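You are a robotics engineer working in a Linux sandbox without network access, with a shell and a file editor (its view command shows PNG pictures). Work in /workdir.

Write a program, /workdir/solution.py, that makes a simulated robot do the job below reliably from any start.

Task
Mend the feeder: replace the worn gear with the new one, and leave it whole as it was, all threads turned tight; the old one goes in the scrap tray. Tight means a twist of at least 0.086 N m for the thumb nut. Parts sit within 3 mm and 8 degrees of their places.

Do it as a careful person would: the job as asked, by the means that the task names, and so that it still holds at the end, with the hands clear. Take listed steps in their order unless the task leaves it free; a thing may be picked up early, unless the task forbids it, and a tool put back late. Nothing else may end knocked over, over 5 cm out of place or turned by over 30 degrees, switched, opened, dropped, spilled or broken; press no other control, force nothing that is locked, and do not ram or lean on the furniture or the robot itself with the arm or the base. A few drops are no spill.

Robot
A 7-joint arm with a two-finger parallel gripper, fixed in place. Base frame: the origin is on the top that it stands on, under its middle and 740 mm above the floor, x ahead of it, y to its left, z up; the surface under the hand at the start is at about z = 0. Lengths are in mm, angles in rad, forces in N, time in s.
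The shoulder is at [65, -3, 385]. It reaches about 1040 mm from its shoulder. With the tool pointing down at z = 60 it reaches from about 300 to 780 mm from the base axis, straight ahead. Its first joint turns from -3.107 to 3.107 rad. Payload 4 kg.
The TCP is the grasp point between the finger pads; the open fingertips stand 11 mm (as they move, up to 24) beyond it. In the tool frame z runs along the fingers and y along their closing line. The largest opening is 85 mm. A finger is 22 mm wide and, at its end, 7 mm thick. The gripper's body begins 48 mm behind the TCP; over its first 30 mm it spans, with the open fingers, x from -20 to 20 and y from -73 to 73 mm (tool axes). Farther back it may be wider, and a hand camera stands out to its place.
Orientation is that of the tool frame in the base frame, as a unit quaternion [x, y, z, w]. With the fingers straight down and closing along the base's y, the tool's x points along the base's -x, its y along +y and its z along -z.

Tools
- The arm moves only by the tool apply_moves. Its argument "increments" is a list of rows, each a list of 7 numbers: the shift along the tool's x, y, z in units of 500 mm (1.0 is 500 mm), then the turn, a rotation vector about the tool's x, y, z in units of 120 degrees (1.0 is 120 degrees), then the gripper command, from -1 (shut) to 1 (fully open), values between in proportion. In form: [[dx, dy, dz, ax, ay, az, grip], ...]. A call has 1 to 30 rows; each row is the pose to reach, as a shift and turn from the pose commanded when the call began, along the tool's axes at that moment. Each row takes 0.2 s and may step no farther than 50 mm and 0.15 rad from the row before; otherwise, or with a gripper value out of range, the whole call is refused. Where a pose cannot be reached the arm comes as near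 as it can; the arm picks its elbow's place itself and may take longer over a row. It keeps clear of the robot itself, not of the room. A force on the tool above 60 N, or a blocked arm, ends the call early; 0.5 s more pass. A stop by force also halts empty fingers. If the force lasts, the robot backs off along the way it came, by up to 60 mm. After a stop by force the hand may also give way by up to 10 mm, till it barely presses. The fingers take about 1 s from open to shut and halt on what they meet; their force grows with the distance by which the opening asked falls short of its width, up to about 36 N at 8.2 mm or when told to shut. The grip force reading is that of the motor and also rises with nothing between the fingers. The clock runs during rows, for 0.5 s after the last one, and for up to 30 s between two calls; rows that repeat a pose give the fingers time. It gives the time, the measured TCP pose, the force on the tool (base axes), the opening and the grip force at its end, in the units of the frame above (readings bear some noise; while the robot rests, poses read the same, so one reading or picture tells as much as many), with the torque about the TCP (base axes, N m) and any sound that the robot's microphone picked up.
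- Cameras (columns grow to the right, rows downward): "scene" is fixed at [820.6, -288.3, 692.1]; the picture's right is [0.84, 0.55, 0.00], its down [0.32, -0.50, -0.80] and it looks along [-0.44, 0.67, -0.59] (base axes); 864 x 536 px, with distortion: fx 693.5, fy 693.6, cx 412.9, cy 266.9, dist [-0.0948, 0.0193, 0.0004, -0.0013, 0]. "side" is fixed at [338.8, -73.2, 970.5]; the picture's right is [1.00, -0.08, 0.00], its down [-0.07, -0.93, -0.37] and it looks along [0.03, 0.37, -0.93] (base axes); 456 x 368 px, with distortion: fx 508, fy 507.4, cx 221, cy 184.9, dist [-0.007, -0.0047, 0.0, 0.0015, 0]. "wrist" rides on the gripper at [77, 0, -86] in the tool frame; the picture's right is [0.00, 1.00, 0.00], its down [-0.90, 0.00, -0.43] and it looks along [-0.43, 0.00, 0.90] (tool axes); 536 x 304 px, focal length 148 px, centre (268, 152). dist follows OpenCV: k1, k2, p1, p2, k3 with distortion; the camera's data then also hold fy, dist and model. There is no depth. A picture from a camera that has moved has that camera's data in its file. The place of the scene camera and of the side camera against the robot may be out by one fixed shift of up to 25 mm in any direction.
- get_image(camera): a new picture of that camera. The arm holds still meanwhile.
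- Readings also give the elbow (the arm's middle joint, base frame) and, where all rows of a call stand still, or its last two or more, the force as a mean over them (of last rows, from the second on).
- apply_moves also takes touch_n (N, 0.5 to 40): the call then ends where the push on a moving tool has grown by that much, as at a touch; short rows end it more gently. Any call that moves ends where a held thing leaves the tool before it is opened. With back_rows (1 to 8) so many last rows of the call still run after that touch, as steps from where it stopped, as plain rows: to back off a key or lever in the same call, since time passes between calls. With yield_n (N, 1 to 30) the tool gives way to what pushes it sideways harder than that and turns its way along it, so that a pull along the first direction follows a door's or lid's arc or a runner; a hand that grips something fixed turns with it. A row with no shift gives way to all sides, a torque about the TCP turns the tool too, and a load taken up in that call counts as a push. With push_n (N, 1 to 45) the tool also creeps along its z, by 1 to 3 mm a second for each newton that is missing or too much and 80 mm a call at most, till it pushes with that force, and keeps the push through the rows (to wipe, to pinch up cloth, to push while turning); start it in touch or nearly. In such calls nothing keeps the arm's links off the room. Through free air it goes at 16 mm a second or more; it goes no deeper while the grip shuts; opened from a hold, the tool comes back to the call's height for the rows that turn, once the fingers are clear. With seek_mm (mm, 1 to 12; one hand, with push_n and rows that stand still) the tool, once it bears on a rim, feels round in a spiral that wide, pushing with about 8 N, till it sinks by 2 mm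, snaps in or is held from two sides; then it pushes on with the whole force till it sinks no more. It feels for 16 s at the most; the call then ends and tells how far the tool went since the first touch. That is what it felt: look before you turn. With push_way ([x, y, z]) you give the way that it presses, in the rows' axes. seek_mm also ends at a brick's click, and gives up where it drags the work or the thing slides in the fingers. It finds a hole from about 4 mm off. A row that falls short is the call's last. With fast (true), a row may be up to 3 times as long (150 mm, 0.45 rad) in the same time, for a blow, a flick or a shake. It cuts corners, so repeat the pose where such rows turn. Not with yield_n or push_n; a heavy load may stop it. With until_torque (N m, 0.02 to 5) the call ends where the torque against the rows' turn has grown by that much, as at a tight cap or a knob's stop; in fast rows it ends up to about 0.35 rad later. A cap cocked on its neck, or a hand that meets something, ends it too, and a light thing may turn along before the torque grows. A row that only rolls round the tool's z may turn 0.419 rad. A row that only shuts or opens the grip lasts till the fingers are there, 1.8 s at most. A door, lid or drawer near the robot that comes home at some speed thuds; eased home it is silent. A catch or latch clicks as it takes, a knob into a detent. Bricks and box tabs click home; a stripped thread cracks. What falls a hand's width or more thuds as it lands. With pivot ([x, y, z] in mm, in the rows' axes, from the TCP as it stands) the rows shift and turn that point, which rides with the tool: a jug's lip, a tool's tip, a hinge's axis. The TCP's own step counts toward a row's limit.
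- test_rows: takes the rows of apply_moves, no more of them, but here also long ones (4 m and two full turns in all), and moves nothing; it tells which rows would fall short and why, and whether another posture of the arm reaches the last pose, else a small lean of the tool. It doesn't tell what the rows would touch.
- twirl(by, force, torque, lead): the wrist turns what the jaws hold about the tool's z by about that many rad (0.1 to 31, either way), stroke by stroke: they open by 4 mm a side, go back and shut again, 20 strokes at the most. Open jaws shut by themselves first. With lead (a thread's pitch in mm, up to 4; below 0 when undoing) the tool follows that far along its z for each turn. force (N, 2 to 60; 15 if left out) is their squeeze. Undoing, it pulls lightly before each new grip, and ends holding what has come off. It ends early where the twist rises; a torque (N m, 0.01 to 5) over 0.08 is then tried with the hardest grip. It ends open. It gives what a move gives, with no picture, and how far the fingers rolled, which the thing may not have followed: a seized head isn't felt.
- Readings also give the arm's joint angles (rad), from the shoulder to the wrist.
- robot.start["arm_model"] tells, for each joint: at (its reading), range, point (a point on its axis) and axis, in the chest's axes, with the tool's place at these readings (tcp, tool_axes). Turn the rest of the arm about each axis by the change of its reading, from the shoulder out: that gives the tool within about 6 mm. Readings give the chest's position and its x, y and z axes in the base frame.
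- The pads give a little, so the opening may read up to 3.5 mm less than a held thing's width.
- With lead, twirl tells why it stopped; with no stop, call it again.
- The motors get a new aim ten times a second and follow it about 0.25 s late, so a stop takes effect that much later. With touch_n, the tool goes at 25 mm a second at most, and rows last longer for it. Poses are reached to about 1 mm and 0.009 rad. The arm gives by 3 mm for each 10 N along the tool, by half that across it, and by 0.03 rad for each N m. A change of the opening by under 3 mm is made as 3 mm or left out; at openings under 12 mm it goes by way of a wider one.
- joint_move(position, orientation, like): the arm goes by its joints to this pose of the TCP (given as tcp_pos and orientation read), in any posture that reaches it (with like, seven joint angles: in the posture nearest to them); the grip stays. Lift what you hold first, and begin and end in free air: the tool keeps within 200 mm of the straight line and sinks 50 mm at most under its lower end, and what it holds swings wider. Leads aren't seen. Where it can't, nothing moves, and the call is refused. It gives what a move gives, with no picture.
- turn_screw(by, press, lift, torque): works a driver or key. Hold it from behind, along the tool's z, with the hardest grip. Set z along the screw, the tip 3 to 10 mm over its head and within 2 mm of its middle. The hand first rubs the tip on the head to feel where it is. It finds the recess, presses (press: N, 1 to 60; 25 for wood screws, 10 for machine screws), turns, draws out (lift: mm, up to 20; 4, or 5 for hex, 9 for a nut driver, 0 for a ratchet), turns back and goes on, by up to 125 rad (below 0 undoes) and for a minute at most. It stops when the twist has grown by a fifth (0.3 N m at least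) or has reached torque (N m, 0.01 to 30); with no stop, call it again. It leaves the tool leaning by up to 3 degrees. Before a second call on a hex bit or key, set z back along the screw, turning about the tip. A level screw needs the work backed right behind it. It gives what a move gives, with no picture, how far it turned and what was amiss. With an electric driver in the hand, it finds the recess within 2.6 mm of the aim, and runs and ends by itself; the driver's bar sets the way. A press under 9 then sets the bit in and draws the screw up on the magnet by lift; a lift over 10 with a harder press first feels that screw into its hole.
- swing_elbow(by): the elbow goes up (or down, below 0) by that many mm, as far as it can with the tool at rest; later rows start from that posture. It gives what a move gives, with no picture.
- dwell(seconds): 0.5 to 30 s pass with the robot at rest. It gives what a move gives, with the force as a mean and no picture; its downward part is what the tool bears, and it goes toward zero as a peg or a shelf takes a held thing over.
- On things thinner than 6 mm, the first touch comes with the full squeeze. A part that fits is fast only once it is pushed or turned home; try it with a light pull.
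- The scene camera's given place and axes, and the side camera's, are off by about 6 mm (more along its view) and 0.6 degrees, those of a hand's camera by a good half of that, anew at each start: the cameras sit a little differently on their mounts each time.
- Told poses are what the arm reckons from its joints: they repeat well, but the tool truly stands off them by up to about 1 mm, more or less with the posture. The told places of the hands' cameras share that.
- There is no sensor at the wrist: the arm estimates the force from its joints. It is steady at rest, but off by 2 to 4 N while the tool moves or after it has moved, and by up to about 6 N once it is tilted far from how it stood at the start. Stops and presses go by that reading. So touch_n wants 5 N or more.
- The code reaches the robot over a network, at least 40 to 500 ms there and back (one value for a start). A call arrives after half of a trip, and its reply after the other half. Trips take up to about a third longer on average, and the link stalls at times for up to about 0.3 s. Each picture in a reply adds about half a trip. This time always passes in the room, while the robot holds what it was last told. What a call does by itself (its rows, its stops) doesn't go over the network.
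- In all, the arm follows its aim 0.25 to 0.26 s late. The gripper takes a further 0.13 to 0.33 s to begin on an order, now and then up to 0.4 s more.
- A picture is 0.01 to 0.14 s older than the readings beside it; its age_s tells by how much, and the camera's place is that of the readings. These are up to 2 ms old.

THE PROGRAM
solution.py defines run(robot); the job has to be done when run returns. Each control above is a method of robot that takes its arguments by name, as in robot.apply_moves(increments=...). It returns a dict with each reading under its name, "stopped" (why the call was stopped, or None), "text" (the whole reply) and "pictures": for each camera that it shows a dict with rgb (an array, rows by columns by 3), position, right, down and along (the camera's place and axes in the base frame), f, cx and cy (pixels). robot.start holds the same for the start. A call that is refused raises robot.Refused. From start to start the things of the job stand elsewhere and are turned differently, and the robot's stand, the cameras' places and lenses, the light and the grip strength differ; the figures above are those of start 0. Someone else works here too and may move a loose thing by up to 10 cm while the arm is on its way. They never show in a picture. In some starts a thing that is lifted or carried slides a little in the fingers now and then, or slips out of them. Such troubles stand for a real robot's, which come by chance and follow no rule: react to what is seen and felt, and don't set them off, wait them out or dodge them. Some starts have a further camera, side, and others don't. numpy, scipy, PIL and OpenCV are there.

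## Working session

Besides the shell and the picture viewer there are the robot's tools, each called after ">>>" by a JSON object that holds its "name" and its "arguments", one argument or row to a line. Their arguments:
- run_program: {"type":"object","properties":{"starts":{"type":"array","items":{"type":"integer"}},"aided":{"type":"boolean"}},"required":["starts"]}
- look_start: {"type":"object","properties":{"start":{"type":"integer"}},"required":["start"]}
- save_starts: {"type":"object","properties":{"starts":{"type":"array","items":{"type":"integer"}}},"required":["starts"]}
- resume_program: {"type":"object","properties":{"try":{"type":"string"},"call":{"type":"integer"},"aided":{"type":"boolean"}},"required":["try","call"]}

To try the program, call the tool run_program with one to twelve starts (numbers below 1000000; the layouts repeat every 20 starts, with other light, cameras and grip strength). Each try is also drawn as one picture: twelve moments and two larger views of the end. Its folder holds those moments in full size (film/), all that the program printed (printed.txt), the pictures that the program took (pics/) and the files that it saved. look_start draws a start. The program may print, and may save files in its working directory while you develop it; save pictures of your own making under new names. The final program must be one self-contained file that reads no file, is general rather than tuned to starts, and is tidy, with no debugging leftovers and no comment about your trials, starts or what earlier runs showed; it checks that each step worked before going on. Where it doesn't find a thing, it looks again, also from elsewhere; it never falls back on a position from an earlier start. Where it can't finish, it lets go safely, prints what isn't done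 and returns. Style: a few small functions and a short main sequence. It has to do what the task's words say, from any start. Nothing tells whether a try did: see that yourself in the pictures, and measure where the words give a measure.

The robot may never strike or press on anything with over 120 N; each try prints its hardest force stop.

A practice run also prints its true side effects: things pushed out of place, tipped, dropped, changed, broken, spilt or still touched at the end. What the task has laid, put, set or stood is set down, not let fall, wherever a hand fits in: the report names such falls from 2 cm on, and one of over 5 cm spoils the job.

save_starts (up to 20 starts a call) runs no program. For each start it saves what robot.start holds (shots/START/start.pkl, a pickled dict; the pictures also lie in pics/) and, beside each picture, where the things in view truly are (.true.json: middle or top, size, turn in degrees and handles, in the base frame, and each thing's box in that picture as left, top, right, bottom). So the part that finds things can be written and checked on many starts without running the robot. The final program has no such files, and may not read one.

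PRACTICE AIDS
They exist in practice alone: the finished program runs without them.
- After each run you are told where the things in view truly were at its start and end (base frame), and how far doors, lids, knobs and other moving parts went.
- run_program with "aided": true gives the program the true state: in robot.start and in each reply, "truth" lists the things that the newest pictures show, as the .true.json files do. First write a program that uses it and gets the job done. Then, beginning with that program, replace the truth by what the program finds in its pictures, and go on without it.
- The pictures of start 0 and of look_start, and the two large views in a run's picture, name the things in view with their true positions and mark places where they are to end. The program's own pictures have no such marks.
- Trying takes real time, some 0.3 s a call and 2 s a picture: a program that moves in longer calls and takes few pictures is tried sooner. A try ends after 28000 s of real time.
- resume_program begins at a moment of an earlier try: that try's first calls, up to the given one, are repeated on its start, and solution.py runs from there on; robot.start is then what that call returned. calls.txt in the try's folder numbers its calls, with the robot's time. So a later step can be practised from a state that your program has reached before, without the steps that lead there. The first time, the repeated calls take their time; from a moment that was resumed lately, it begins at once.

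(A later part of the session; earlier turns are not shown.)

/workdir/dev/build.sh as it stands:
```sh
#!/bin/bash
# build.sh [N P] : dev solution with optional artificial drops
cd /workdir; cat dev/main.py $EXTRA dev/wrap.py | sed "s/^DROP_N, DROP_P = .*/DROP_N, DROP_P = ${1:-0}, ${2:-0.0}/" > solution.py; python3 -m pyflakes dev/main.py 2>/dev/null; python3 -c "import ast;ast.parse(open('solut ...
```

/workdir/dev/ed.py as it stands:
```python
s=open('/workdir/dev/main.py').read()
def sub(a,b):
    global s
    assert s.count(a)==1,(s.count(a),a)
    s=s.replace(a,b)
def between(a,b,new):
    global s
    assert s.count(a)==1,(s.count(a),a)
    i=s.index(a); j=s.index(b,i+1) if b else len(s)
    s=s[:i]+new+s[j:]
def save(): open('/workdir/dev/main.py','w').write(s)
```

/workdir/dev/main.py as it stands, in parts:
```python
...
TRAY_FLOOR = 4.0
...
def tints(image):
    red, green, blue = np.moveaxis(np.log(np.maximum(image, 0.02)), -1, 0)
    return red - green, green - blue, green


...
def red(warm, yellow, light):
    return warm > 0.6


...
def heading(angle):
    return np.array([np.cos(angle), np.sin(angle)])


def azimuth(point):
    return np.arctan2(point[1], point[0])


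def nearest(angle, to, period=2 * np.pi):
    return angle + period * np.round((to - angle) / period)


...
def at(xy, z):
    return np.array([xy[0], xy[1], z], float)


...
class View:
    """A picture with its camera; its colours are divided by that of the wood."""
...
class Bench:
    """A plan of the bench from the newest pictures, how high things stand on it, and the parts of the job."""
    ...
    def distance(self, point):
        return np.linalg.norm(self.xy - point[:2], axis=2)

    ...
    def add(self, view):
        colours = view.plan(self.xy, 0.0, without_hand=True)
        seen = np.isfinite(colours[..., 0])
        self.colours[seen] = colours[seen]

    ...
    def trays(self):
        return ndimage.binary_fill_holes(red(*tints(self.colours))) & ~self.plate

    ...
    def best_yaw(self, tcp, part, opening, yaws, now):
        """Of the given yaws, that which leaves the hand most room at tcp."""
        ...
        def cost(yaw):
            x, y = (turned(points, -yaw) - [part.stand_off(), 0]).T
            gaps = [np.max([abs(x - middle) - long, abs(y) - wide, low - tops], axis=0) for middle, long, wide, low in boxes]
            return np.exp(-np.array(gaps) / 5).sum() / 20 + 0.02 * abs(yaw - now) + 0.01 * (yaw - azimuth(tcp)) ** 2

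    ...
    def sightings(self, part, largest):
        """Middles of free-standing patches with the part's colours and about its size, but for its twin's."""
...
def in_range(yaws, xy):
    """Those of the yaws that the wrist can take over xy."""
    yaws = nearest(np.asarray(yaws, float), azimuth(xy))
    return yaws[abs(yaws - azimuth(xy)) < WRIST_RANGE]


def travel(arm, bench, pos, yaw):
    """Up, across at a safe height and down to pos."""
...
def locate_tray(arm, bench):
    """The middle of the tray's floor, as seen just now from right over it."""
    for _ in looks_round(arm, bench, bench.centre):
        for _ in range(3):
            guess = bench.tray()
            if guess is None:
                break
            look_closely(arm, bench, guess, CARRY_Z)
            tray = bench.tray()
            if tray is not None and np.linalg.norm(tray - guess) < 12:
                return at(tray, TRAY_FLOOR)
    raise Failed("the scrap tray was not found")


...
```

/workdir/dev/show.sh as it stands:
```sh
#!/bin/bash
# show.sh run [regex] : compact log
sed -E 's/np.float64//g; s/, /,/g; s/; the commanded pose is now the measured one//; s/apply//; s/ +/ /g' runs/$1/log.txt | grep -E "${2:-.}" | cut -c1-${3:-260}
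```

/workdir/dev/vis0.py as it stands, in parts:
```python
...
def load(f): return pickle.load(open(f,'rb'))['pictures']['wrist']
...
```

```bash
cd /workdir && sed -n 720,1000p dev/main.py; cat dev/x9.py; cat dev/sum.py
```

```text
def on_seat(arm, bench, part):
    return covers(look_closely(arm, bench, bench.centre, CARRY_Z), part, part.seat)


# ---------------------------------------------------------------- handling

def grasp(arm, part, foot, yaw):
    """Lowers the open fingers round the part that rests at foot, and shuts them."""
    goal = foot + [0, 0, part.grip_height()]
    arm.go(goal, yaw, step=4, touch_n=TOUCH + 2)
    if arm.pos[2] > goal[2] + 3:
        raise Retry(f"the fingers met something beside the {part.name}")
    part.turn, part.offset = nearest(0, part.yaw - yaw, np.pi / 2), (foot - arm.pos)[:2] @ heading(yaw)
    arm.take(part, endwise=part.tilt == LYING and abs(np.sin(part.turn)) > 0.5)


def press_top(arm, part, foot, yaw):
    """Presses with the fingertips on the rim of the part's top; tells how much higher that is than it should be."""
    top, opening = foot[2] + part.height + FINGERTIPS, arm.opening
    arm.go(at(foot, top + 14), yaw, step=8)
    arm.let_go(0.75 * part.width, 0)
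    arm.go(at(foot, top - 7), yaw, step=2, touch_n=TOUCH)
    arm.press(8)
    excess = arm.pos[2] - top
    note('push', part.name, excess)
    arm.go(at(foot, top + 14), yaw, step=8)
    arm.let_go(opening, 0)
    return excess


def close_in(arm, bench, part):
    """Finds a loose part and brings the open fingers over it; tells their yaw. A fallen nut is felt for its collar."""
    locate(arm, bench, part)
    arm.opening = part.width + 16
    tcp = part.place + [0, 0, part.grip_height()]
    yaws = in_range(part.yaw + np.arange(0, 6.2, np.pi / 2 if part.square or part.tilt == LYING else np.pi / 12), tcp)
    yaw = bench.best_yaw(tcp, part, arm.opening, yaws, arm.yaw)
    travel(arm, bench, tcp + [0, 0, 28], yaw)
    if part.tilt == UPRIGHT and part.mark:
        place, contrast = find_mark(arm.look(), part, part.place[:2], part.place[2] + part.height, 7)
        note('close', part.name, place, contrast)
        if contrast < MARK:
            raise Retry(f"the {part.name} has moved")
        part.place[:2] = place
        if part.threaded and part.mishaps and press_top(arm, part, part.place, yaw) < -COLLAR / 2:
            part.tilt = UPSIDE_DOWN
    return yaw


def pick_up(arm, part, yaw):
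    grasp(arm, part, part.place + at(part.stand_off() * heading(yaw), 0), yaw)
    arm.rise(30, step=10)


def set_down(arm, bench, part, foot):
    """Lowers the held part till it touches, and lets it go."""
    opening, tcp = part.width + 14, foot + [0, 0, part.grip_height()]
    yaw = bench.best_yaw(tcp, part, opening, in_range(arm.yaw + np.arange(24) * np.pi / 12, foot), arm.yaw)
    travel(arm, bench, tcp + [0, 0, 18], yaw)
    arm.go(tcp - [0, 0, 9], yaw, step=2, touch_n=TOUCH)
    part.place, part.yaw = at(arm.pos, foot[2]), yaw + part.turn
    arm.let_go(opening, 35)


def put_by(arm, bench, part, roomy=False):
    """Sets the held part down on a spot that is seen to be clear."""
    for _ in range(3):
        spot = bench.free_spot(part, roomy)
        travel(arm, bench, at(spot, max(LOW_Z, bench.safe_z(spot, spot))), arm.yaw)
        bench.add(arm.look())
        if not bench.clutter()[bench.distance(spot) < 38].any():
            break
    set_down(arm, bench, part, spot)


def tumble(arm, bench, part):
    """Turns a part a quarter over: takes it with the hand leaning forward and puts it down with the hand laid back."""
    def move(height, yaw, lean, **options):
        arm.go(part.place + [0, 0, height] - pointing_down(yaw, lean).apply(PINCH), yaw, lean, **options)

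    outward = azimuth(part.place)
    yaw = nearest(part.yaw, outward, 2 * np.pi if part.tilt == LYING else np.pi / 2)
    arm.opening = part.width + 16
    travel(arm, bench, at(part.place, LOW_Z), yaw)
    move(part.width + 12, yaw, LEANS[0])
    move(part.middle_height(part.tilt) + 0.5, yaw, LEANS[0], step=3, touch_n=TOUCH)
    arm.take(part)
    move(part.width + 12, yaw, LEANS[0], step=8)
    move(part.width + 12, outward, 0)
    move(part.width + 12, outward, LEANS[1])
    move(2, outward, LEANS[1], step=2, touch_n=TOUCH)
    arm.let_go(part.width + 16, 55)
    arm.go(at(part.place, LOW_Z + 20), outward)
    arm.raise_elbow()


def fetch(arm, bench, part):
    """Takes up a loose part, upright. One that has fallen over is first taken to a roomy spot and stood up there."""
    for turns in range(6):
        yaw = close_in(arm, bench, part)
        if part.tilt == UPRIGHT:
            return pick_up(arm, part, yaw)
        if turns:
            tumble(arm, bench, part)
        else:
            part.mishaps += 1
            pick_up(arm, part, yaw)
            put_by(arm, bench, part, roomy=True)
    raise Retry(f"the {part.name} does not stand upright")


def settle(arm, bench, part):
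    """After a mishap: empties the hand and sees where the part is, on its seat or loose."""
    if arm.load:
        arm.go(at(arm.pos, max(arm.pos[2], LOW_Z, bench.safe_z(arm.pos, arm.pos))), step=8)
        put_by(arm, bench, part)
    else:
        arm.let_go(max(arm.width + 6, arm.opening) if arm.width > 3 else 20, max(5, bench.safe_z(arm.pos, arm.pos) - arm.pos[2]))
        arm.go(at(arm.pos, max(arm.pos[2], LOW_Z)))
        arm.unwind()
    by_feeder = part.place is None or np.linalg.norm(part.place[:2] - bench.centre) < 70
    part.seated = by_feeder and on_seat(arm, bench, part)
    if part.seated:
        part.tilt = UPRIGHT
    else:
        locate(arm, bench, part)


# ---------------------------------------------------------------- on and off the feeder

def reach_for(arm, bench, part):
    """Brings the open fingers over a part on its seat and, if it is a nut, down round it."""
    arm.opening = part.opening
    part.yaw = azimuth(part.seat) if part.threaded else bench.yaw
    travel(arm, bench, at(part.seat, CARRY_Z - 15), part.yaw)
    if part.threaded and not arm.go(part.seat + [0, 0, part.hold - 0.5], step=4, touch_n=TOUCH + 2):
        raise Retry(f"the fingers met something beside the {part.name}")


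def unscrew(arm, nut):
    for _ in range(6):
        arm.twirl(by=-31, lead=-PITCH)
        if arm.opening == 0:
            return arm.take(nut)
    raise Retry(f"the {nut.name} does not come off")


def take_off(arm, bench, part):
    """Lifts a part off its seat."""
    reach_for(arm, bench, part)
    if part.threaded:
        unscrew(arm, part)
    else:
        grasp(arm, part, part.seat, part.yaw)
    if not arm.go(at(arm.pos if part.threaded else part.seat, CARRY_Z), step=6):
        arm.let_go(part.opening, 5)
        raise Retry(f"the {part.name} is stuck")
    part.seated = False
    if part.threaded:
        arm.unwind()


def fit_on(arm, bench, part):
    """Lowers the held part over its shaft or studs, feeling for the way in."""
    yaw = azimuth(part.seat) if part.threaded else nearest(bench.yaw - part.turn * part.square, azimuth(bench.centre), np.pi)
    home = part.seat[2] + part.hold + THREAD * part.threaded
    goal = part.seat[:2] - part.offset * heading(yaw)
    travel(arm, bench, at(goal, max(CARRY_Z, home + part.way_in + 16)), yaw)
    arm.go(at(goal, home - 5), yaw, step=2.5, touch_n=TOUCH)
    note('fit', part.name, arm.pos[2] - home)
    force = 5 if part.threaded else 12
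    arm.press(force, **({"seek_mm": 3} if arm.pos[2] > home + part.way_in / 3 else {}))
    note('fit2', part.name, arm.pos[2] - home)
    if arm.pos[2] > home + max(part.way_in / 2, 3.5):
        raise Retry(f"the {part.name} does not go on")
    part.place = part.seat.copy()


def push_home(arm, part):
    arm.let_go(part.opening, 5)
    if abs(press_top(arm, part, part.seat, arm.yaw)) > 2.5:
        raise Retry(f"the {part.name} is not home")


def screw_down(arm, nut, least):
    """Screws the nut down till it takes the twist, which may not come before it has gone down by least."""
    rolled = 0
    for _ in range(5):
        rolled += arm.twirl(by=31, lead=PITCH, torque=TWIST)
        if arm.stopped:
            break
    note('tight', rolled, arm.stopped)
    if "rose to the torque" not in (arm.stopped or "") or rolled * PITCH / (2 * np.pi) < least:
        raise Retry(f"the {nut.name} is not tight on its seat")
    arm.let_go(nut.opening, CARRY_Z - arm.pos[2])
    arm.unwind()


# ---------------------------------------------------------------- the steps of the job

def remove(arm, bench, part):
    if part.seated:
        take_off(arm, bench, part)
        put_by(arm, bench, part)


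def scrap(arm, bench, part):
    if part.seated:
        take_off(arm, bench, part)
    elif part.mishaps > 3 and part.place[2] == TRAY_FLOOR:
        return print(f"The {part.name} stays where it fell in the tray.")
    else:
        pick_up(arm, part, close_in(arm, bench, part))
    set_down(arm, bench, part, locate_tray(arm, bench))
    look_closely(arm, bench, part.place[:2], 110)
    if not any(np.linalg.norm(xy - part.place[:2]) < 25 for xy in bench.sightings(part, 1.7)):
        raise Retry(f"the {part.name} is not seen in the tray")


def mount(arm, bench, part):
    remove(arm, bench, part)
    fetch(arm, bench, part)
    fit_on(arm, bench, part)
    if part.threaded:
        screw_down(arm, part, 0.7 * THREAD)
    else:
        push_home(arm, part)
    part.seated = on_seat(arm, bench, part)
    if not part.seated:
        raise Retry(f"the {part.name} is not seen on its seat")


def tighten(arm, bench, nut):
    reach_for(arm, bench, nut)
    screw_down(arm, nut, 0)


def attempt(arm, bench, step, part):
    """Does a step, and begins it anew after a mishap."""
    for tries in range(8):
        try:
            if tries:
                settle(arm, bench, part)
            return step(arm, bench, part)
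        except (Retry, arm.robot.Refused) as trouble:
            part.mishaps += 1
            print(f"Again: {trouble}.")
            note('AGAIN', trouble)
    raise Failed(f"too many mishaps with the {part.name}")


def stand_clear(arm, bench):
    """Puts down what the hand still holds, and takes the hand up."""
    try:
        if arm.load:
            put_by(arm, bench, arm.load)
        arm.let_go(max(arm.opening, arm.width + 6), 5)
        arm.go(at(arm.pos, max(arm.pos[2], 220)))
    except (Retry, arm.robot.Refused) as trouble:
        print(f"The hand is not clear: {trouble}.")


def run(robot):
    arm, bench = Arm(robot), None
    parts = gear, worn, fan, first, second = feeder_parts()
    steps = [(remove, first), (remove, second), (remove, fan), (scrap, worn),
             (mount, gear), (mount, fan), (mount, first), (mount, second), (tighten, first), (tighten, second)]
    try:
        bench = map_bench(arm, parts)
        while steps:
            attempt(arm, bench, *steps[0])
            del steps[0]
        print("The feeder is mended.")
    except (Failed, robot.Refused) as trouble:
        print(f"Stopped: {trouble}. Not done: " + ", ".join(f"{step.__name__} the {part.name}" for step, part in steps))
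    stand_clear(arm, bench)


def run(robot):
    arm = Arm(robot)
    parts = gear, worn, fan, first, second = feeder_parts()
    bench = map_bench(arm, parts)
    def yaw(nut):
        T = [t for t in robot.get_image(camera="wrist")["truth"] if t["name"] == "thumb nut"]
        return min(T, key=lambda t: np.linalg.norm(np.array(t["centre"][:2]) - nut.seat[:2]))["yaw"]
    for p in (first, second, fan): attempt(arm, bench, remove, p)
    take_off(arm, bench, worn)
    tray = locate_tray(arm, bench)
    rng = np.random.default_rng()
    for k in range(3):
        travel(arm, bench, at(tray[:2] + 18 * heading(rng.random() * 6.3), 140), arm.yaw)
        arm.opening, arm.load = 20, None
        arm.go(arm.aim[0] + at(20 * heading(rng.random() * 6.3), 0), step=10)
        worn.place, worn.mishaps = at(arm.pos, 0), 1
        settle(arm, bench, worn)
        print('worn', round(worn.tilt * 57.3), (worn.place - tray).round())
        attempt(arm, bench, scrap, worn)
        if k < 2: attempt(arm, bench, lambda a, b, p: pick_up(a, p, close_in(a, b, p)), worn)
    for p in (gear, fan, first): attempt(arm, bench, mount, p)
    out = []
    if rng.random() < 0.5:
        y = yaw(first); tighten(arm, bench, first); out.append(('first again', int((yaw(first) - y + 180) % 360 - 180)))
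    attempt(arm, bench, mount, second)
    for nut in (first, second) * 3:
        y = yaw(nut); tighten(arm, bench, nut); out.append(int((yaw(nut) - y + 180) % 360 - 180))
    print(out)
    stand_clear(arm, bench)
import sys,re,glob,numpy as np
for d in sys.argv[1:]:
    L=open(d+'/log.txt').read().replace('np.float64','')
    out=[]
    for l in L.splitlines():
        l=l.strip()
        m=re.match(r'# (push|fit2|fit|covers|pose|close) (new gear|worn gear|fan|first nut|second nut) (.*)',l)
        if m:
            v=[float(x) for x in re.findall(r'-?\d+\.?\d*(?:e-?\d+)?',m[3])]
            if m[1]=='push': out.append(f'({v[0]:.1f})')
            elif m[1]=='covers': out+=[f'c{v[0]:.1f}']*(0.15<v[0]<0.65)
            elif m[1]=='close': pass
            elif m[1]=='pose': out.append(f'|{m[2][:3]}'+('' if v[-3]==0 and v[0]-v[1]>8 and v[-7]>0.25 else f'[{v[0]:.0f},{v[1]:.0f}]q{v[-7]:.2f}t{v[-3]*57.3:.0f}'))
            else: out.append(f'{"=" if m[1]=="fit" else ">"}{v[0]:.1f}')
        m=re.match(r'# tight ([\d.]+) (.*)',l)
        if m: out.append(f'T{float(m[1]):.1f}'+('' if 'rose to the torque' in m[2] else '!'+m[2][:40]))
        m=re.match(r'# AGAIN (.*)',l)
        if m: out.append('<<'+m[1][4:].replace('in the fingers','')+'>>')
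        if 'left the tool' in l: out.append('SLIP')
        if '# DROP' in l: out.append('DROP:'+l.split()[-1].split('<')[-1])
        if 'take<tumble' in l and 'v0' not in l: out.append('TUMBLE')
        if 'swing_to<raise_elbow' in l: out.append('UNFLIP')
        if 'out of reach' in l and 'row 1\'' not in l: out.append('REACH')
        if 'Traceback' in l: out.append('CRASH')
    print(d.split('start')[-1]+':',''.join(x if x[0] in '(=>' else ' '+x for x in out))
```

```bash
cd /workdir && python3 dev/sum.py runs/032_start*; for s in 41 42 46 51; do echo == $s; cat runs/032_start$s/printed.txt | head -30; done; ls runs/032_start41 | head -20
```

```text
41:  |wor[29,30]q0.20t90 |wor[21,18]q0.22t0 |wor[28,26]q0.30t0 |wor[22,34]q0.23t90 |wor[22,32]q0.22t90 |wor[21,31]q0.21t90 |wor[23,54]q0.36t90 |wor[22,54]q0.36t90 |new=-0.4>-0.4(-0.5) |fan=-0.3>-0.3(-1.0) |fir=-0.1>-0.1 T37.6 T0.1 |sec <<second nut has moved>> |sec |sec(-0.2)=-0.1>-0.1 T37.9 T0.0 T0.0 T0.0 T0.0 T0.0 T0.0
42:  |wor[21,28]q0.19t90 |wor[21,28]q0.20t90 |wor[21,23]q0.16t90 |wor[19,19]q0.13t90 |wor[19,21]q0.14t90 |wor[21,24]q0.17t90 |wor[14,14]q0.15t0 |wor[13,13]q0.14t0 <<worn gear is not seen in the tray>> |wor[9,8]q0.09t0 |wor[16,17]q0.11t90 |wor[16,15]q0.17t0 |new=-0.1>-0.1(0.4) |fan=0.3>0.1(-0.3) |fir=-0.7>-0.7 T37.4 |sec=0.4>0.4 T37.9 T0.1 T0.4 T0.4 T0.4 T0.5 T0.9
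46:  |wor[23,33]q0.23t90 |wor[24,37]q0.25t90 |wor[24,31]q0.21t90 |wor[23,37]q0.25t90 |wor[21,36]q0.25t90 <<fingers met something beside the worn gear>> |wor[23,41]q0.28t90 |wor[20,26]q0.18t90 <<fingers met something beside the worn gear>> |wor[20,29]q0.20t90 |wor[20,34]q0.23t90 <<fingers met something beside the worn gear>> |wor[21,31]q0.21t90 |wor[19,30]q0.21t90 <<fingers met something beside the worn gear>> |wor[23,37]q0.25t90 |wor[23,43]q0.29t90 <<fingers met something beside the worn gear>> |wor[22,33]q0.22t90 |wor[20,35]q0.24t90 <<fingers met something beside the worn gear>> |wor[24,36]q0.24t90 |wor[22,42]q0.29t90 <<fingers met something beside the worn gear>> |wor[24,42]q0.29t90 |wor[21,38]q0.26t90 <<fingers met something beside the worn gear>> |wor[21,35]q0.24t90 |wor[18,24]q0.17t90 <<fingers met something beside the worn gear>> |wor[19,25]q0.17t90 |wor[22,40]q0.27t90 <<fingers met something beside the worn gear>> |wor[22,35]q0.24t90 |wor[23,38]q0.26t90 <<fingers met something beside the worn gear>> CRASH
49:  REACH REACH CRASH
51:  |wor[25,35]q0.24t90 |wor[22,30]q0.21t90 <<fingers met something beside the worn gear>> |wor[24,36]q0.25t90 |wor[24,31]q0.21t90 <<fingers met something beside the worn gear>> |wor[23,34]q0.23t90 |wor[23,32]q0.22t90 <<fingers met something beside the worn gear>> |wor[24,35]q0.24t90 |wor[24,28]q0.19t90 <<fingers met something beside the worn gear>> |wor[24,35]q0.24t90 |wor[24,34]q0.23t90 <<fingers met something beside the worn gear>> |wor[23,30]q0.21t90 |wor[23,29]q0.20t90 <<fingers met something beside the worn gear>> |wor[24,29]q0.20t90 |wor[24,34]q0.23t90 <<fingers met something beside the worn gear>> |wor[25,34]q0.22t90 |wor[24,33]q0.23t90 <<fingers met something beside the worn gear>> |wor[25,33]q0.23t90 |wor[24,32]q0.23t90 <<fingers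 met something beside the worn gear>> |wor[24,36]q0.25t90 |wor[25,33]q0.22t90 <<fingers met something beside the worn gear>> |wor[24,34]q0.24t90 |wor[23,28]q0.19t90 <<fingers met something beside the worn gear>> CRASH
== 41
worn 90 [ 5. 17.  0.]
worn 90 [-1. -0.  0.]
worn 90 [  5. -73.  -4.]
Again: the second nut has moved.
[('first again', -11), -12, -2, -3, -4, -2, 6]
== 42
worn 90 [ 22. -19.   0.]
worn 90 [25. -5.  0.]
worn 0 [25. 13.  0.]
Again: the worn gear is not seen in the tray.
[-23, -2, -5, -6, -1, -1]
== 46
worn 90 [-11.  -7.   0.]
worn 90 [ 0. 37.  0.]
Again: the fingers met something beside the worn gear.
Again: the fingers met something beside the worn gear.
Again: the fingers met something beside the worn gear.
The worn gear stays where it fell in the tray.
Again: the fingers met something beside the worn gear.
Again: the fingers met something beside the worn gear.
Again: the fingers met something beside the worn gear.
Again: the fingers met something beside the worn gear.
Again: the fingers met something beside the worn gear.
Again: the fingers met something beside the worn gear.
Again: the fingers met something beside the worn gear.
Again: the fingers met something beside the worn gear.
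ed(f"too many mishaps with the {part.name}")
<run_path>.Failed: too many mishaps with the worn gear

== 51
worn 90 [ 26. -22.   0.]
Again: the fingers met something beside the worn gear.
Again: the fingers met something beside the worn gear.
Again: the fingers met something beside the worn gear.
The worn gear stays where it fell in the tray.
Again: the fingers met something beside the worn gear.
Again: the fingers met something beside the worn gear.
Again: the fingers met something beside the worn gear.
Again: the fingers met something beside the worn gear.
Again: the fingers met something beside the worn gear.
Again: the fingers met something beside the worn gear.
Again: the fingers met something beside the worn gear.
Again: the fingers met something beside the worn gear.
ed(f"too many mishaps with the {part.name}")
<run_path>.Failed: too many mishaps with the worn gear

calls.txt
err.txt
film
film.png
log.txt
pics
printed.txt
solution.py
v001.pkl
v002.pkl
v003.pkl
v004.pkl
v005.pkl
v006.pkl
v007.pkl
v008.pkl
v009.pkl
v010.pkl
v011.pkl
v012.pkl
```

```bash
cd /workdir && dev/show.sh 032_start41 'set_down|grasp|scrap|pose worn|AGAIN' 230 | tail -70
```

```text
 42 1 let_go<set_down<put_by t265 p[472.8,192.0,30.2] y21.6 tl[-0.2 -0. ] F[-1.2,0.5,-1.8] Tz0.03 w31.3/0 j3 -0.0 j7 -0.1 
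 43 5 let_go<set_down<put_by t267 p[472.9,191.6,65.5] y21.6 tl[-0.1 0.1] F[-0.6,0.5,-1.3] Tz-0.2 w31.7/0 j3 -0.0 j7 -0.1 
 58 7 travel<set_down<put_by t484 p[358.9,185.8,51.2] y-8.9 tl[ 0. -0.] F[-0.3,0.8,-1.0] Tz-0.01 w18.0/30 j3 0.0 j7 -0.5 
 59 1 travel<set_down<put_by t485 p[359.0,185.8,47.2] y-8.9 tl[ 0. -0.] F[-0.4,0.7,-1.1] Tz-0.04 w18.0/30 j3 0.0 j7 -0.5 {'touch_n': 12.0} 
 60 14 set_down<put_by<remove t488 p[359.1,185.9,29.8] y-8.9 tl[ 0. -0.] F[-0.2,0.5,-0.3] Tz-0.02 w18.0/29 j3 0.0 j7 -0.5 {'touch_n': 6.0} STOP stopped in row 11: the force on the tool changed by as much as was asked; the commande
 61 1 let_go<set_down<put_by t489 p[359.1,185.9,29.8] y-8.9 tl[ 0. -0.] F[-0.2,0.4,-0.8] Tz-0.03 w31.0/0 j3 0.0 j7 -0.5 
 62 5 let_go<set_down<put_by t491 p[358.6,186.4,65.1] y-8.9 tl[0.1 0.1] F[-0.5,-0.3,-0.3] Tz-0.25 w31.0/0 j3 0.1 j7 -0.5 
 66 10 grasp<take_off<remove t498 p[409.8,299.8,95.5] y0.1 tl[-0.1 -0.2] F[0.0,0.1,-0.1] Tz0.05 w58.0/0 j3 0.1 j7 -0.6 {'touch_n': 8.0} 
 67 1 take<grasp<take_off t501 p[409.8,299.8,96.0] y0.1 tl[ 0. -0.2] F[0.0,0.2,-0.2] Tz0.06 w40.0/29 j3 0.1 j7 -0.6 
 72 20 travel<set_down<put_by t512 p[295.6,350.5,51.0] y135.0 tl[0. 0.] F[0.9,-0.2,-0.2] Tz0.06 w40.0/29 j3 -0.4 j7 0.7 
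 73 2 travel<set_down<put_by t513 p[295.5,350.4,43.7] y135.0 tl[-0. -0.1] F[0.4,-0.1,-0.4] Tz0.06 w40.0/29 j3 -0.4 j7 0.7 {'touch_n': 12.0} 
 74 14 set_down<put_by<remove t516 p[295.8,351.1,26.2] y135.0 tl[0. 0.] F[-0.1,-0.9,2.0] Tz-0.01 w40.0/29 j3 -0.3 j7 0.7 {'touch_n': 6.0} STOP stopped in row 12: the force on the tool changed by as much as was asked; the commanded
 75 1 let_go<set_down<put_by t517 p[295.9,351.1,26.2] y135.0 tl[0. 0.] F[0.0,-0.9,1.7] Tz-0.01 w54.0/0 j3 -0.3 j7 0.7 
 76 5 let_go<set_down<put_by t519 p[295.5,351.5,61.1] y135.0 tl[0. 0.] F[0.1,0.0,-0.4] Tz-0.17 w54.0/0 j3 -0.4 j7 0.7 
 81 14 grasp<take_off t532 p[409.7,300.3,82.6] y0.1 tl[0.1 0. ] F[-0.6,0.4,-1.9] Tz0.14 w18.0/0 j3 0.3 j7 -0.4 {'touch_n': 8.0} 
 82 1 take<grasp<take_off t533 p[409.9,299.8,82.8] y0.1 tl[0.1 0. ] F[-0.4,-0.6,-1.3] Tz0.09 w11.5/30 j3 0.3 j7 -0.4 
 # pose worn gear [29,30] 0.204 [526.51 415.42 4. ] 1.571 0.873 0.35
 # pose worn gear [21,18] 0.224 [526.29 415.14 4. ] 0.0 0.0 0.35
 98 19 travel<close_in<scrap t557 p[526.8,415.1,101.4] y-60.1 tl[-0.1 0.2] F[-0.4,1.6,0.5] Tz0.03 w28.8/0 j3 0.6 j7 -1.4 
 99 2 travel<close_in<scrap t558 p[526.8,414.6,63.6] y-60.0 tl[-0.1 0.2] F[0.5,0.5,0.3] Tz0.01 w28.8/0 j3 0.6 j7 -1.4 
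100 7 grasp<pick_up<scrap t560 p[525.8,415.6,35.9] y-59.9 tl[-0.1 0.2] F[0.3,0.4,0.3] Tz0.03 w28.8/0 j3 0.6 j7 -1.4 {'touch_n': 8.0} 
101 1 take<grasp<pick_up t562 p[525.9,415.3,35.9] y-59.9 tl[-0.1 0.2] F[0.3,0.4,0.6] Tz0.03 w12.2/30 j3 0.6 j7 -1.4 
102 4 pick_up<scrap t563 p[526.5,415.2,66.0] y-59.9 tl[-0.1 0.2] F[0.4,-0.5,-0.2] Tz-0.17 w12.2/30 j3 0.6 j7 -1.4 
107 4 travel<set_down<scrap t570 p[520.7,399.2,166.7] y-60.0 tl[-0.1 -0.1] F[1.0,-0.2,0.5] Tz-0.08 w12.2/30 j3 0.4 j7 -1.5 
108 5 travel<set_down<scrap t572 p[521.1,399.9,53.6] y-60.0 tl[-0.1 -0.1] F[1.4,-0.8,-0.2] Tz0.05 w12.2/30 j3 0.4 j7 -1.5 
109 14 set_down<scrap t575 p[520.9,400.0,35.9] y-60.0 tl[-0.1 -0.1] F[0.9,-0.3,0.7] Tz-0.01 w12.2/30 j3 0.4 j7 -1.5 {'touch_n': 6.0} STOP stopped in row 12: the force on the tool changed by as much as was asked; the commanded pose
110 1 let_go<set_down<scrap t577 p[520.9,400.0,35.9] y-60.0 tl[-0.1 -0.1] F[0.8,-0.4,0.2] Tz0.0 w25.2/0 j3 0.4 j7 -1.5 
111 5 let_go<set_down<scrap t578 p[520.1,399.5,70.8] y-60.0 tl[-0.1 -0.1] F[0.9,0.2,-0.2] Tz-0.22 w25.2/0 j3 0.4 j7 -1.5 
114 v020 look_down<look_closely<scrap
 # pose worn gear [28,26] 0.3 [520.83 398.6 4. ] 0.0 0.0 0.35
119 7 grasp<pick_up t588 p[520.9,399.1,35.6] y-59.8 tl[ 0.1 -0.1] F[-0.4,0.6,0.2] Tz0.07 w28.4/0 j3 0.3 j7 -1.5 {'touch_n': 8.0} 
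120 1 take<grasp<pick_up t590 p[520.8,399.2,35.8] y-59.8 tl[ 0.1 -0.1] F[-0.3,0.7,0.4] Tz0.07 w12.2/30 j3 0.3 j7 -1.5 
 # pose worn gear [22,34] 0.232 [521.08 397.85 4. ] 1.571 2.967 0.35
 # pose worn gear [22,32] 0.219 [521.08 397.85 4. ] 1.571 2.793 0.35
135 5 travel<close_in<scrap t610 p[521.1,397.6,100.8] y-20.0 tl[-0.2 -0.1] F[0.7,1.0,0.1] Tz-0.07 w26.3/0 j3 0.2 j7 -0.9 
136 2 travel<close_in<scrap t611 p[521.2,397.9,58.1] y-19.9 tl[-0.1 -0.1] F[-0.7,0.0,1.0] Tz0.05 w26.3/0 j3 0.2 j7 -0.9 
137 8 grasp<pick_up<scrap t613 p[527.2,395.9,29.1] y-19.9 tl[-0.1 -0.1] F[-0.2,0.8,-0.7] Tz0.03 w26.3/0 j3 0.2 j7 -0.9 {'touch_n': 8.0} 
138 1 take<grasp<pick_up t615 p[527.1,395.9,29.3] y-19.9 tl[-0.1 -0.1] F[-0.2,0.7,-0.6] Tz0.03 w11.5/30 j3 0.2 j7 -0.9 
139 3 pick_up<scrap t616 p[527.0,395.7,59.6] y-19.9 tl[-0.1 -0.1] F[0.8,-0.1,-1.4] Tz-0.17 w11.5/30 j3 0.2 j7 -0.9 
143 7 travel<set_down<scrap t622 p[522.7,399.6,79.7] y-65.2 tl[0.1 0.2] F[-1.1,-0.4,0.5] Tz-0.17 w11.5/30 j3 0.4 j7 -1.6 
144 2 travel<set_down<scrap t623 p[521.8,400.2,47.8] y-65.1 tl[0.1 0.2] F[0.9,0.6,0.7] Tz0.0 w11.5/30 j3 0.4 j7 -1.6 
145 14 set_down<scrap t626 p[522.6,400.5,29.5] y-65.1 tl[0.1 0.2] F[1.2,0.4,0.8] Tz0.04 w11.5/30 j3 0.4 j7 -1.6 {'touch_n': 6.0} STOP stopped in row 13: the force on the tool changed by as much as was asked; the commanded pose now
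146 1 let_go<set_down<scrap t628 p[522.3,399.6,29.4] y-65.1 tl[0.1 0.2] F[1.5,0.8,0.1] Tz0.01 w25.6/0 j3 0.4 j7 -1.6 
147 5 let_go<set_down<scrap t629 p[521.7,400.7,64.5] y-65.1 tl[ 0.1 -0.3] F[-0.2,0.1,-1.1] Tz-0.23 w25.6/0 j3 0.4 j7 -1.6 
150 v026 look_down<look_closely<scrap ('new',428,386,8,64,0) ('cool',296,351,11,135,0) ('thum',474,192,7,150,0) ('thum',360,186,7,130,0) ('worn',520,407,10,-67,90) ('scra',522,400,13,-162,0)
 # pose worn gear [21,31] 0.212 [519.08 406.85 4. ] 1.571 2.094 0.35
155 8 grasp<pick_up t640 p[522.6,401.2,29.7] y-59.8 tl[-0.1 0.1] F[0.0,-0.4,-0.1] Tz0.04 w28.4/0 j3 0.3 j7 -1.5 {'touch_n': 8.0} 
156 1 take<grasp<pick_up t641 p[522.6,401.2,29.8] y-59.7 tl[0.1 0.1] F[-0.1,-0.5,-0.1] Tz0.05 w11.5/30 j3 0.3 j7 -1.5 
 # pose worn gear [23,54] 0.363 [527.08 324.85 0. ] 1.571 0.0 0.35
 # pose worn gear [22,54] 0.361 [527.58 324.35 0. ] 1.571 0.0 0.35
171 4 travel<close_in<scrap t661 p[527.2,324.6,101.0] y89.8 tl[-0.5 -0.2] F[-1.2,0.7,-0.8] Tz0.03 w26.3/0 j3 -0.3 j7 0.8 
172 2 travel<close_in<scrap t662 p[528.1,324.3,53.8] y89.8 tl[0.2 0.2] F[-0.2,0.5,-0.8] Tz0.07 w26.3/0 j3 -0.2 j7 0.7 
173 8 grasp<pick_up<scrap t665 p[527.9,331.2,25.7] y89.8 tl[0.1 0.2] F[-0.1,0.2,-1.8] Tz0.04 w26.3/0 j3 -0.2 j7 0.7 {'touch_n': 8.0} 
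174 1 take<grasp<pick_up t666 p[527.9,331.1,26.0] y89.8 tl[0.1 0.2] F[0.0,0.2,-1.4] Tz0.03 w14.8/30 j3 -0.2 j7 0.7 
175 4 pick_up<scrap t668 p[527.5,331.0,55.8] y89.8 tl[0.2 0.2] F[1.4,0.4,-1.0] Tz-0.21 w14.8/29 j3 -0.2 j7 0.7 
179 24 travel<set_down<scrap t676 p[521.0,400.7,79.1] y-75.0 tl[-0.1 -0.1] F[0.1,1.0,-0.9] Tz-0.17 w14.8/30 j3 0.4 j7 -1.7 
180 2 travel<set_down<scrap t678 p[521.6,400.8,47.2] y-74.9 tl[-0.1 -0.1] F[-0.6,0.1,-1.5] Tz-0.13 w14.8/30 j3 0.4 j7 -1.7 
181 14 set_down<scrap t681 p[521.8,400.8,29.8] y-74.9 tl[-0.1 -0.1] F[0.1,-0.1,-0.2] Tz0.03 w14.8/30 j3 0.4 j7 -1.7 {'touch_n': 6.0} STOP stopped in row 12: the force on the tool changed by as much as was asked; the commanded pose
182 1 let_go<set_down<scrap t682 p[521.8,400.8,29.7] y-75.5 tl[-0.1 -0.1] F[0.3,0.3,-0.9] Tz0.02 w25.6/0 j3 0.4 j7 -1.7 
183 5 let_go<set_down<scrap t684 p[521.4,401.0,65.0] y-75.5 tl[-0.2 -0. ] F[0.7,0.3,-1.0] Tz-0.23 w25.6/0 j3 0.4 j7 -1.7 
186 v032 look_down<look_closely<scrap ('new',428,386,8,64,0) ('cool',296,351,11,135,0) ('thum',474,192,7,150,0) ('thum',360,186,7,130,0) ('worn',521,408,10,105,90) ('scra',523,400,13,-162,0)
192 7 grasp<pick_up<fetch t699 p[427.0,386.6,31.2] y74.9 tl[-0.2 -0.1] F[1.1,0.4,-0.8] Tz0.01 w28.4/0 j3 -0.2 j7 0.3 {'touch_n': 8.0} 
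193 1 take<grasp<pick_up t700 p[426.8,386.1,31.0] y74.9 tl[-0.2 -0.1] F[0.9,0.1,-0.6] Tz0.01 w11.9/30 j3 -0.2 j7 0.3 
216 7 grasp<pick_up<fetch t742 p[295.2,351.3,26.0] y135.2 tl[-0.1 -0.2] F[-0.4,0.5,-1.0] Tz-0.06 w56.2/0 j3 -0.3 j7 0.6 {'touch_n': 8.0} 
217 1 take<grasp<pick_up t745 p[295.5,351.5,26.1] y135.1 tl[-0.1 -0.2] F[-0.4,0.5,-0.8] Tz-0.07 w40.0/29 j3 -0.3 j7 0.6 
241 7 grasp<pick_up<fetch t786 p[473.6,192.2,28.7] y-29.9 tl[ 0.2 -0.1] F[0.0,-0.7,-0.6] Tz0.3 w32.8/0 j3 0.2 j7 -0.5 {'touch_n': 8.0} 
242 1 take<grasp<pick_up t788 p[473.7,192.2,28.7] y-29.9 tl[ 0.2 -0.1] F[0.0,-0.5,-0.5] Tz0.3 w18.0/30 j3 0.2 j7 -0.5 
 # AGAIN the second nut has moved
298 6 grasp<pick_up<fetch t1061 p[319.3,245.6,29.0] y165.1 tl[ 0.1 -0. ] F[-0.1,0.2,-0.8] Tz0.07 w33.1/0 j3 -0.1 j7 1.7 {'touch_n': 8.0} 
299 1 take<grasp<pick_up t1062 p[319.3,245.6,28.9] y164.9 tl[0.1 0.1] F[-0.1,0.2,-0.8] Tz0.06 w17.6/30 j3 -0.1 j7 1.7 
```

```bash
cd /workdir/dev && cp main.py main_v5.py && cat > /tmp/e.py <<'EOF'
from ed import *
sub('''0.02 * abs(yaw - now) + 0.01''','''0.05 * abs(yaw - now) + 0.01''')
sub('''    yaw = bench.best_yaw(tcp, part, arm.opening, yaws, arm.yaw)
    travel(arm, bench, tcp + [0, 0, 28], yaw)''','''    yaw = bench.best_yaw(tcp, part, arm.opening, yaws, part.yaw if part.square else arm.yaw)
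    travel(arm, bench, tcp + [0, 0, 28], yaw)''')
sub('''    yaw = azimuth(part.seat) if part.threaded else nearest(bench.yaw - part.turn * part.square, azimuth(bench.centre), np.pi)
''','''    yaws = in_range(bench.yaw - part.turn * part.square + np.array([0, np.pi]), bench.centre)
    yaw = azimuth(part.seat) if part.threaded else yaws[0]
''')
sub('''part.mishaps > 3 and''','''part.mishaps > 2 and''')
sub('''    if not any(np.linalg.norm(xy - part.place[:2]) < 25 for xy in bench.sightings(part, 1.7)):
''','''    if (bench.trays() & ~red(*tints(bench.colours)) & (bench.distance(part.place) < 70)).sum() < 3:
''')
sub('''                return at(tray, TRAY_FLOOR)''','''                return at(tray - np.clip(np.linalg.norm(tray) - 750, 0, 15) * heading(azimuth(tray)), TRAY_FLOOR)''')
sub('''    """The middle of the tray's floor, as seen just now from right over it."""''','''    """The middle of the tray's floor, as seen just now from right over it; in a far tray, a little short of it."""''')
save()
EOF
PYTHONPATH=. python3 /tmp/e.py && cd .. && cat > /tmp/t.py <<'EOF'
import sys,glob,pickle,re,numpy as np
sys.path.insert(0,'/workdir/dev')
import main as M
# cells seen in the tray: before and after the set-down
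for d in sorted(glob.glob('runs/03[0-2]_start*'))+sorted(glob.glob('runs/02[5-9]_start*')):
    out=[]
    for f in sorted(glob.glob(d+'/v0*.pkl')):
        P=pickle.load(open(f,'rb'))
        if 'scrap' not in P['who'] and 'locate_tray' not in P['who']: continue
        T={t['name']:t for t in P['truth'] or []}
        if 'scrap tray' not in T: continue
        c=np.array(T['scrap tray']['centre'][:2])
        b=M.Bench(c+[250,0],0,[]); b.add(M.View(P['pic']))
        n=(b.trays()&~M.red(*M.tints(b.colours))&(b.distance(c)<70)).sum()
        out.append((P['who'].split('<')[-1][:8],int(n)))
    if out: print(d[5:],*[f'{a}:{b}' for a,b in out][:14], T.get('scrap tray',{}).get('size'))
EOF
python3 /tmp/t.py
```

```text
030_start20 locate_t:0 scrap:20 [120.0, 90.0, 25.0]
030_start22 locate_t:0 [120.0, 90.0, 25.0]
030_start23 locate_t:0 scrap:21 [120.0, 90.0, 25.0]
030_start29 locate_t:0 locate_t:0 None
030_start31 locate_t:0 locate_t:0 scrap:19 [120.0, 90.0, 25.0]
030_start32 locate_t:0 locate_t:0 scrap:15 [120.0, 90.0, 25.0]
030_start34 locate_t:2 scrap:14 [120.0, 90.0, 25.0]
030_start37 locate_t:0 locate_t:0 scrap:18 [120.0, 90.0, 25.0]
031_start40 locate_t:0 [120.0, 90.0, 25.0]
031_start43 locate_t:0 [120.0, 90.0, 25.0]
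032_start41 locate_t:0 locate_t:1 locate_t:0 scrap:21 locate_t:4 scrap:21 [120.0, 90.0, 25.0]
032_start42 locate_t:0 locate_t:0 scrap:18 locate_t:0 scrap:15 locate_t:0 locate_t:0 scrap:16 [120.0, 90.0, 25.0]
032_start46 locate_t:0 locate_t:0 scrap:19 [120.0, 90.0, 25.0]
032_start49 locate_t:0 [120.0, 90.0, 25.0]
032_start51 locate_t:0 [120.0, 90.0, 25.0]
025_start10 locate_t:1 scrap:19 [120.0, 90.0, 25.0]
025_start11 locate_t:0 scrap:17 [120.0, 90.0, 25.0]
025_start13 locate_t:0 locate_t:0 scrap:21 [120.0, 90.0, 25.0]
025_start16 locate_t:0 locate_t:0 scrap:17 [120.0, 90.0, 25.0]
025_start19 locate_t:0 locate_t:0 scrap:19 [120.0, 90.0, 25.0]
025_start2 locate_t:0 scrap:18 [120.0, 90.0, 25.0]
025_start3 locate_t:0 scrap:14 [120.0, 90.0, 25.0]
025_start6 locate_t:1 scrap:14 [120.0, 90.0, 25.0]
025_start8 locate_t:1 scrap:19 [120.0, 90.0, 25.0]
025_start9 locate_t:0 locate_t:0 scrap:16 [120.0, 90.0, 25.0]
029_start21 locate_t:0 scrap:19 [120.0, 90.0, 25.0]
029_start24 locate_t:0 locate_t:0 scrap:15 [120.0, 90.0, 25.0]
029_start25 locate_t:0 scrap:19 [120.0, 90.0, 25.0]
029_start27 locate_t:0 scrap:16 [120.0, 90.0, 25.0]
029_start34 locate_t:0 locate_t:0 scrap:16 [120.0, 90.0, 25.0]
029_start36 locate_t:0 scrap:18 [120.0, 90.0, 25.0]
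029_start38 locate_t:0 scrap:17 [120.0, 90.0, 25.0]
```

```bash
cd /workdir && sed -i 's/(bench.distance(part.place) < 70)).sum() < 3:/(bench.distance(part.place) < 70)).sum() < 7:/' dev/main.py && dev/build.sh && tail -3 solution.py && grep -n "DROP_N, DROP_P =" solution.py
```

```text
        traceback.print_exc(file=_LOG); print(traceback.format_exc()[-100:])
        p = _Proxy(robot); p.k = 900; p.get_image(camera='wrist'); p.get_image(camera='scene')
    _LOG.flush()
1003:DROP_N, DROP_P = 0, 0.0
```

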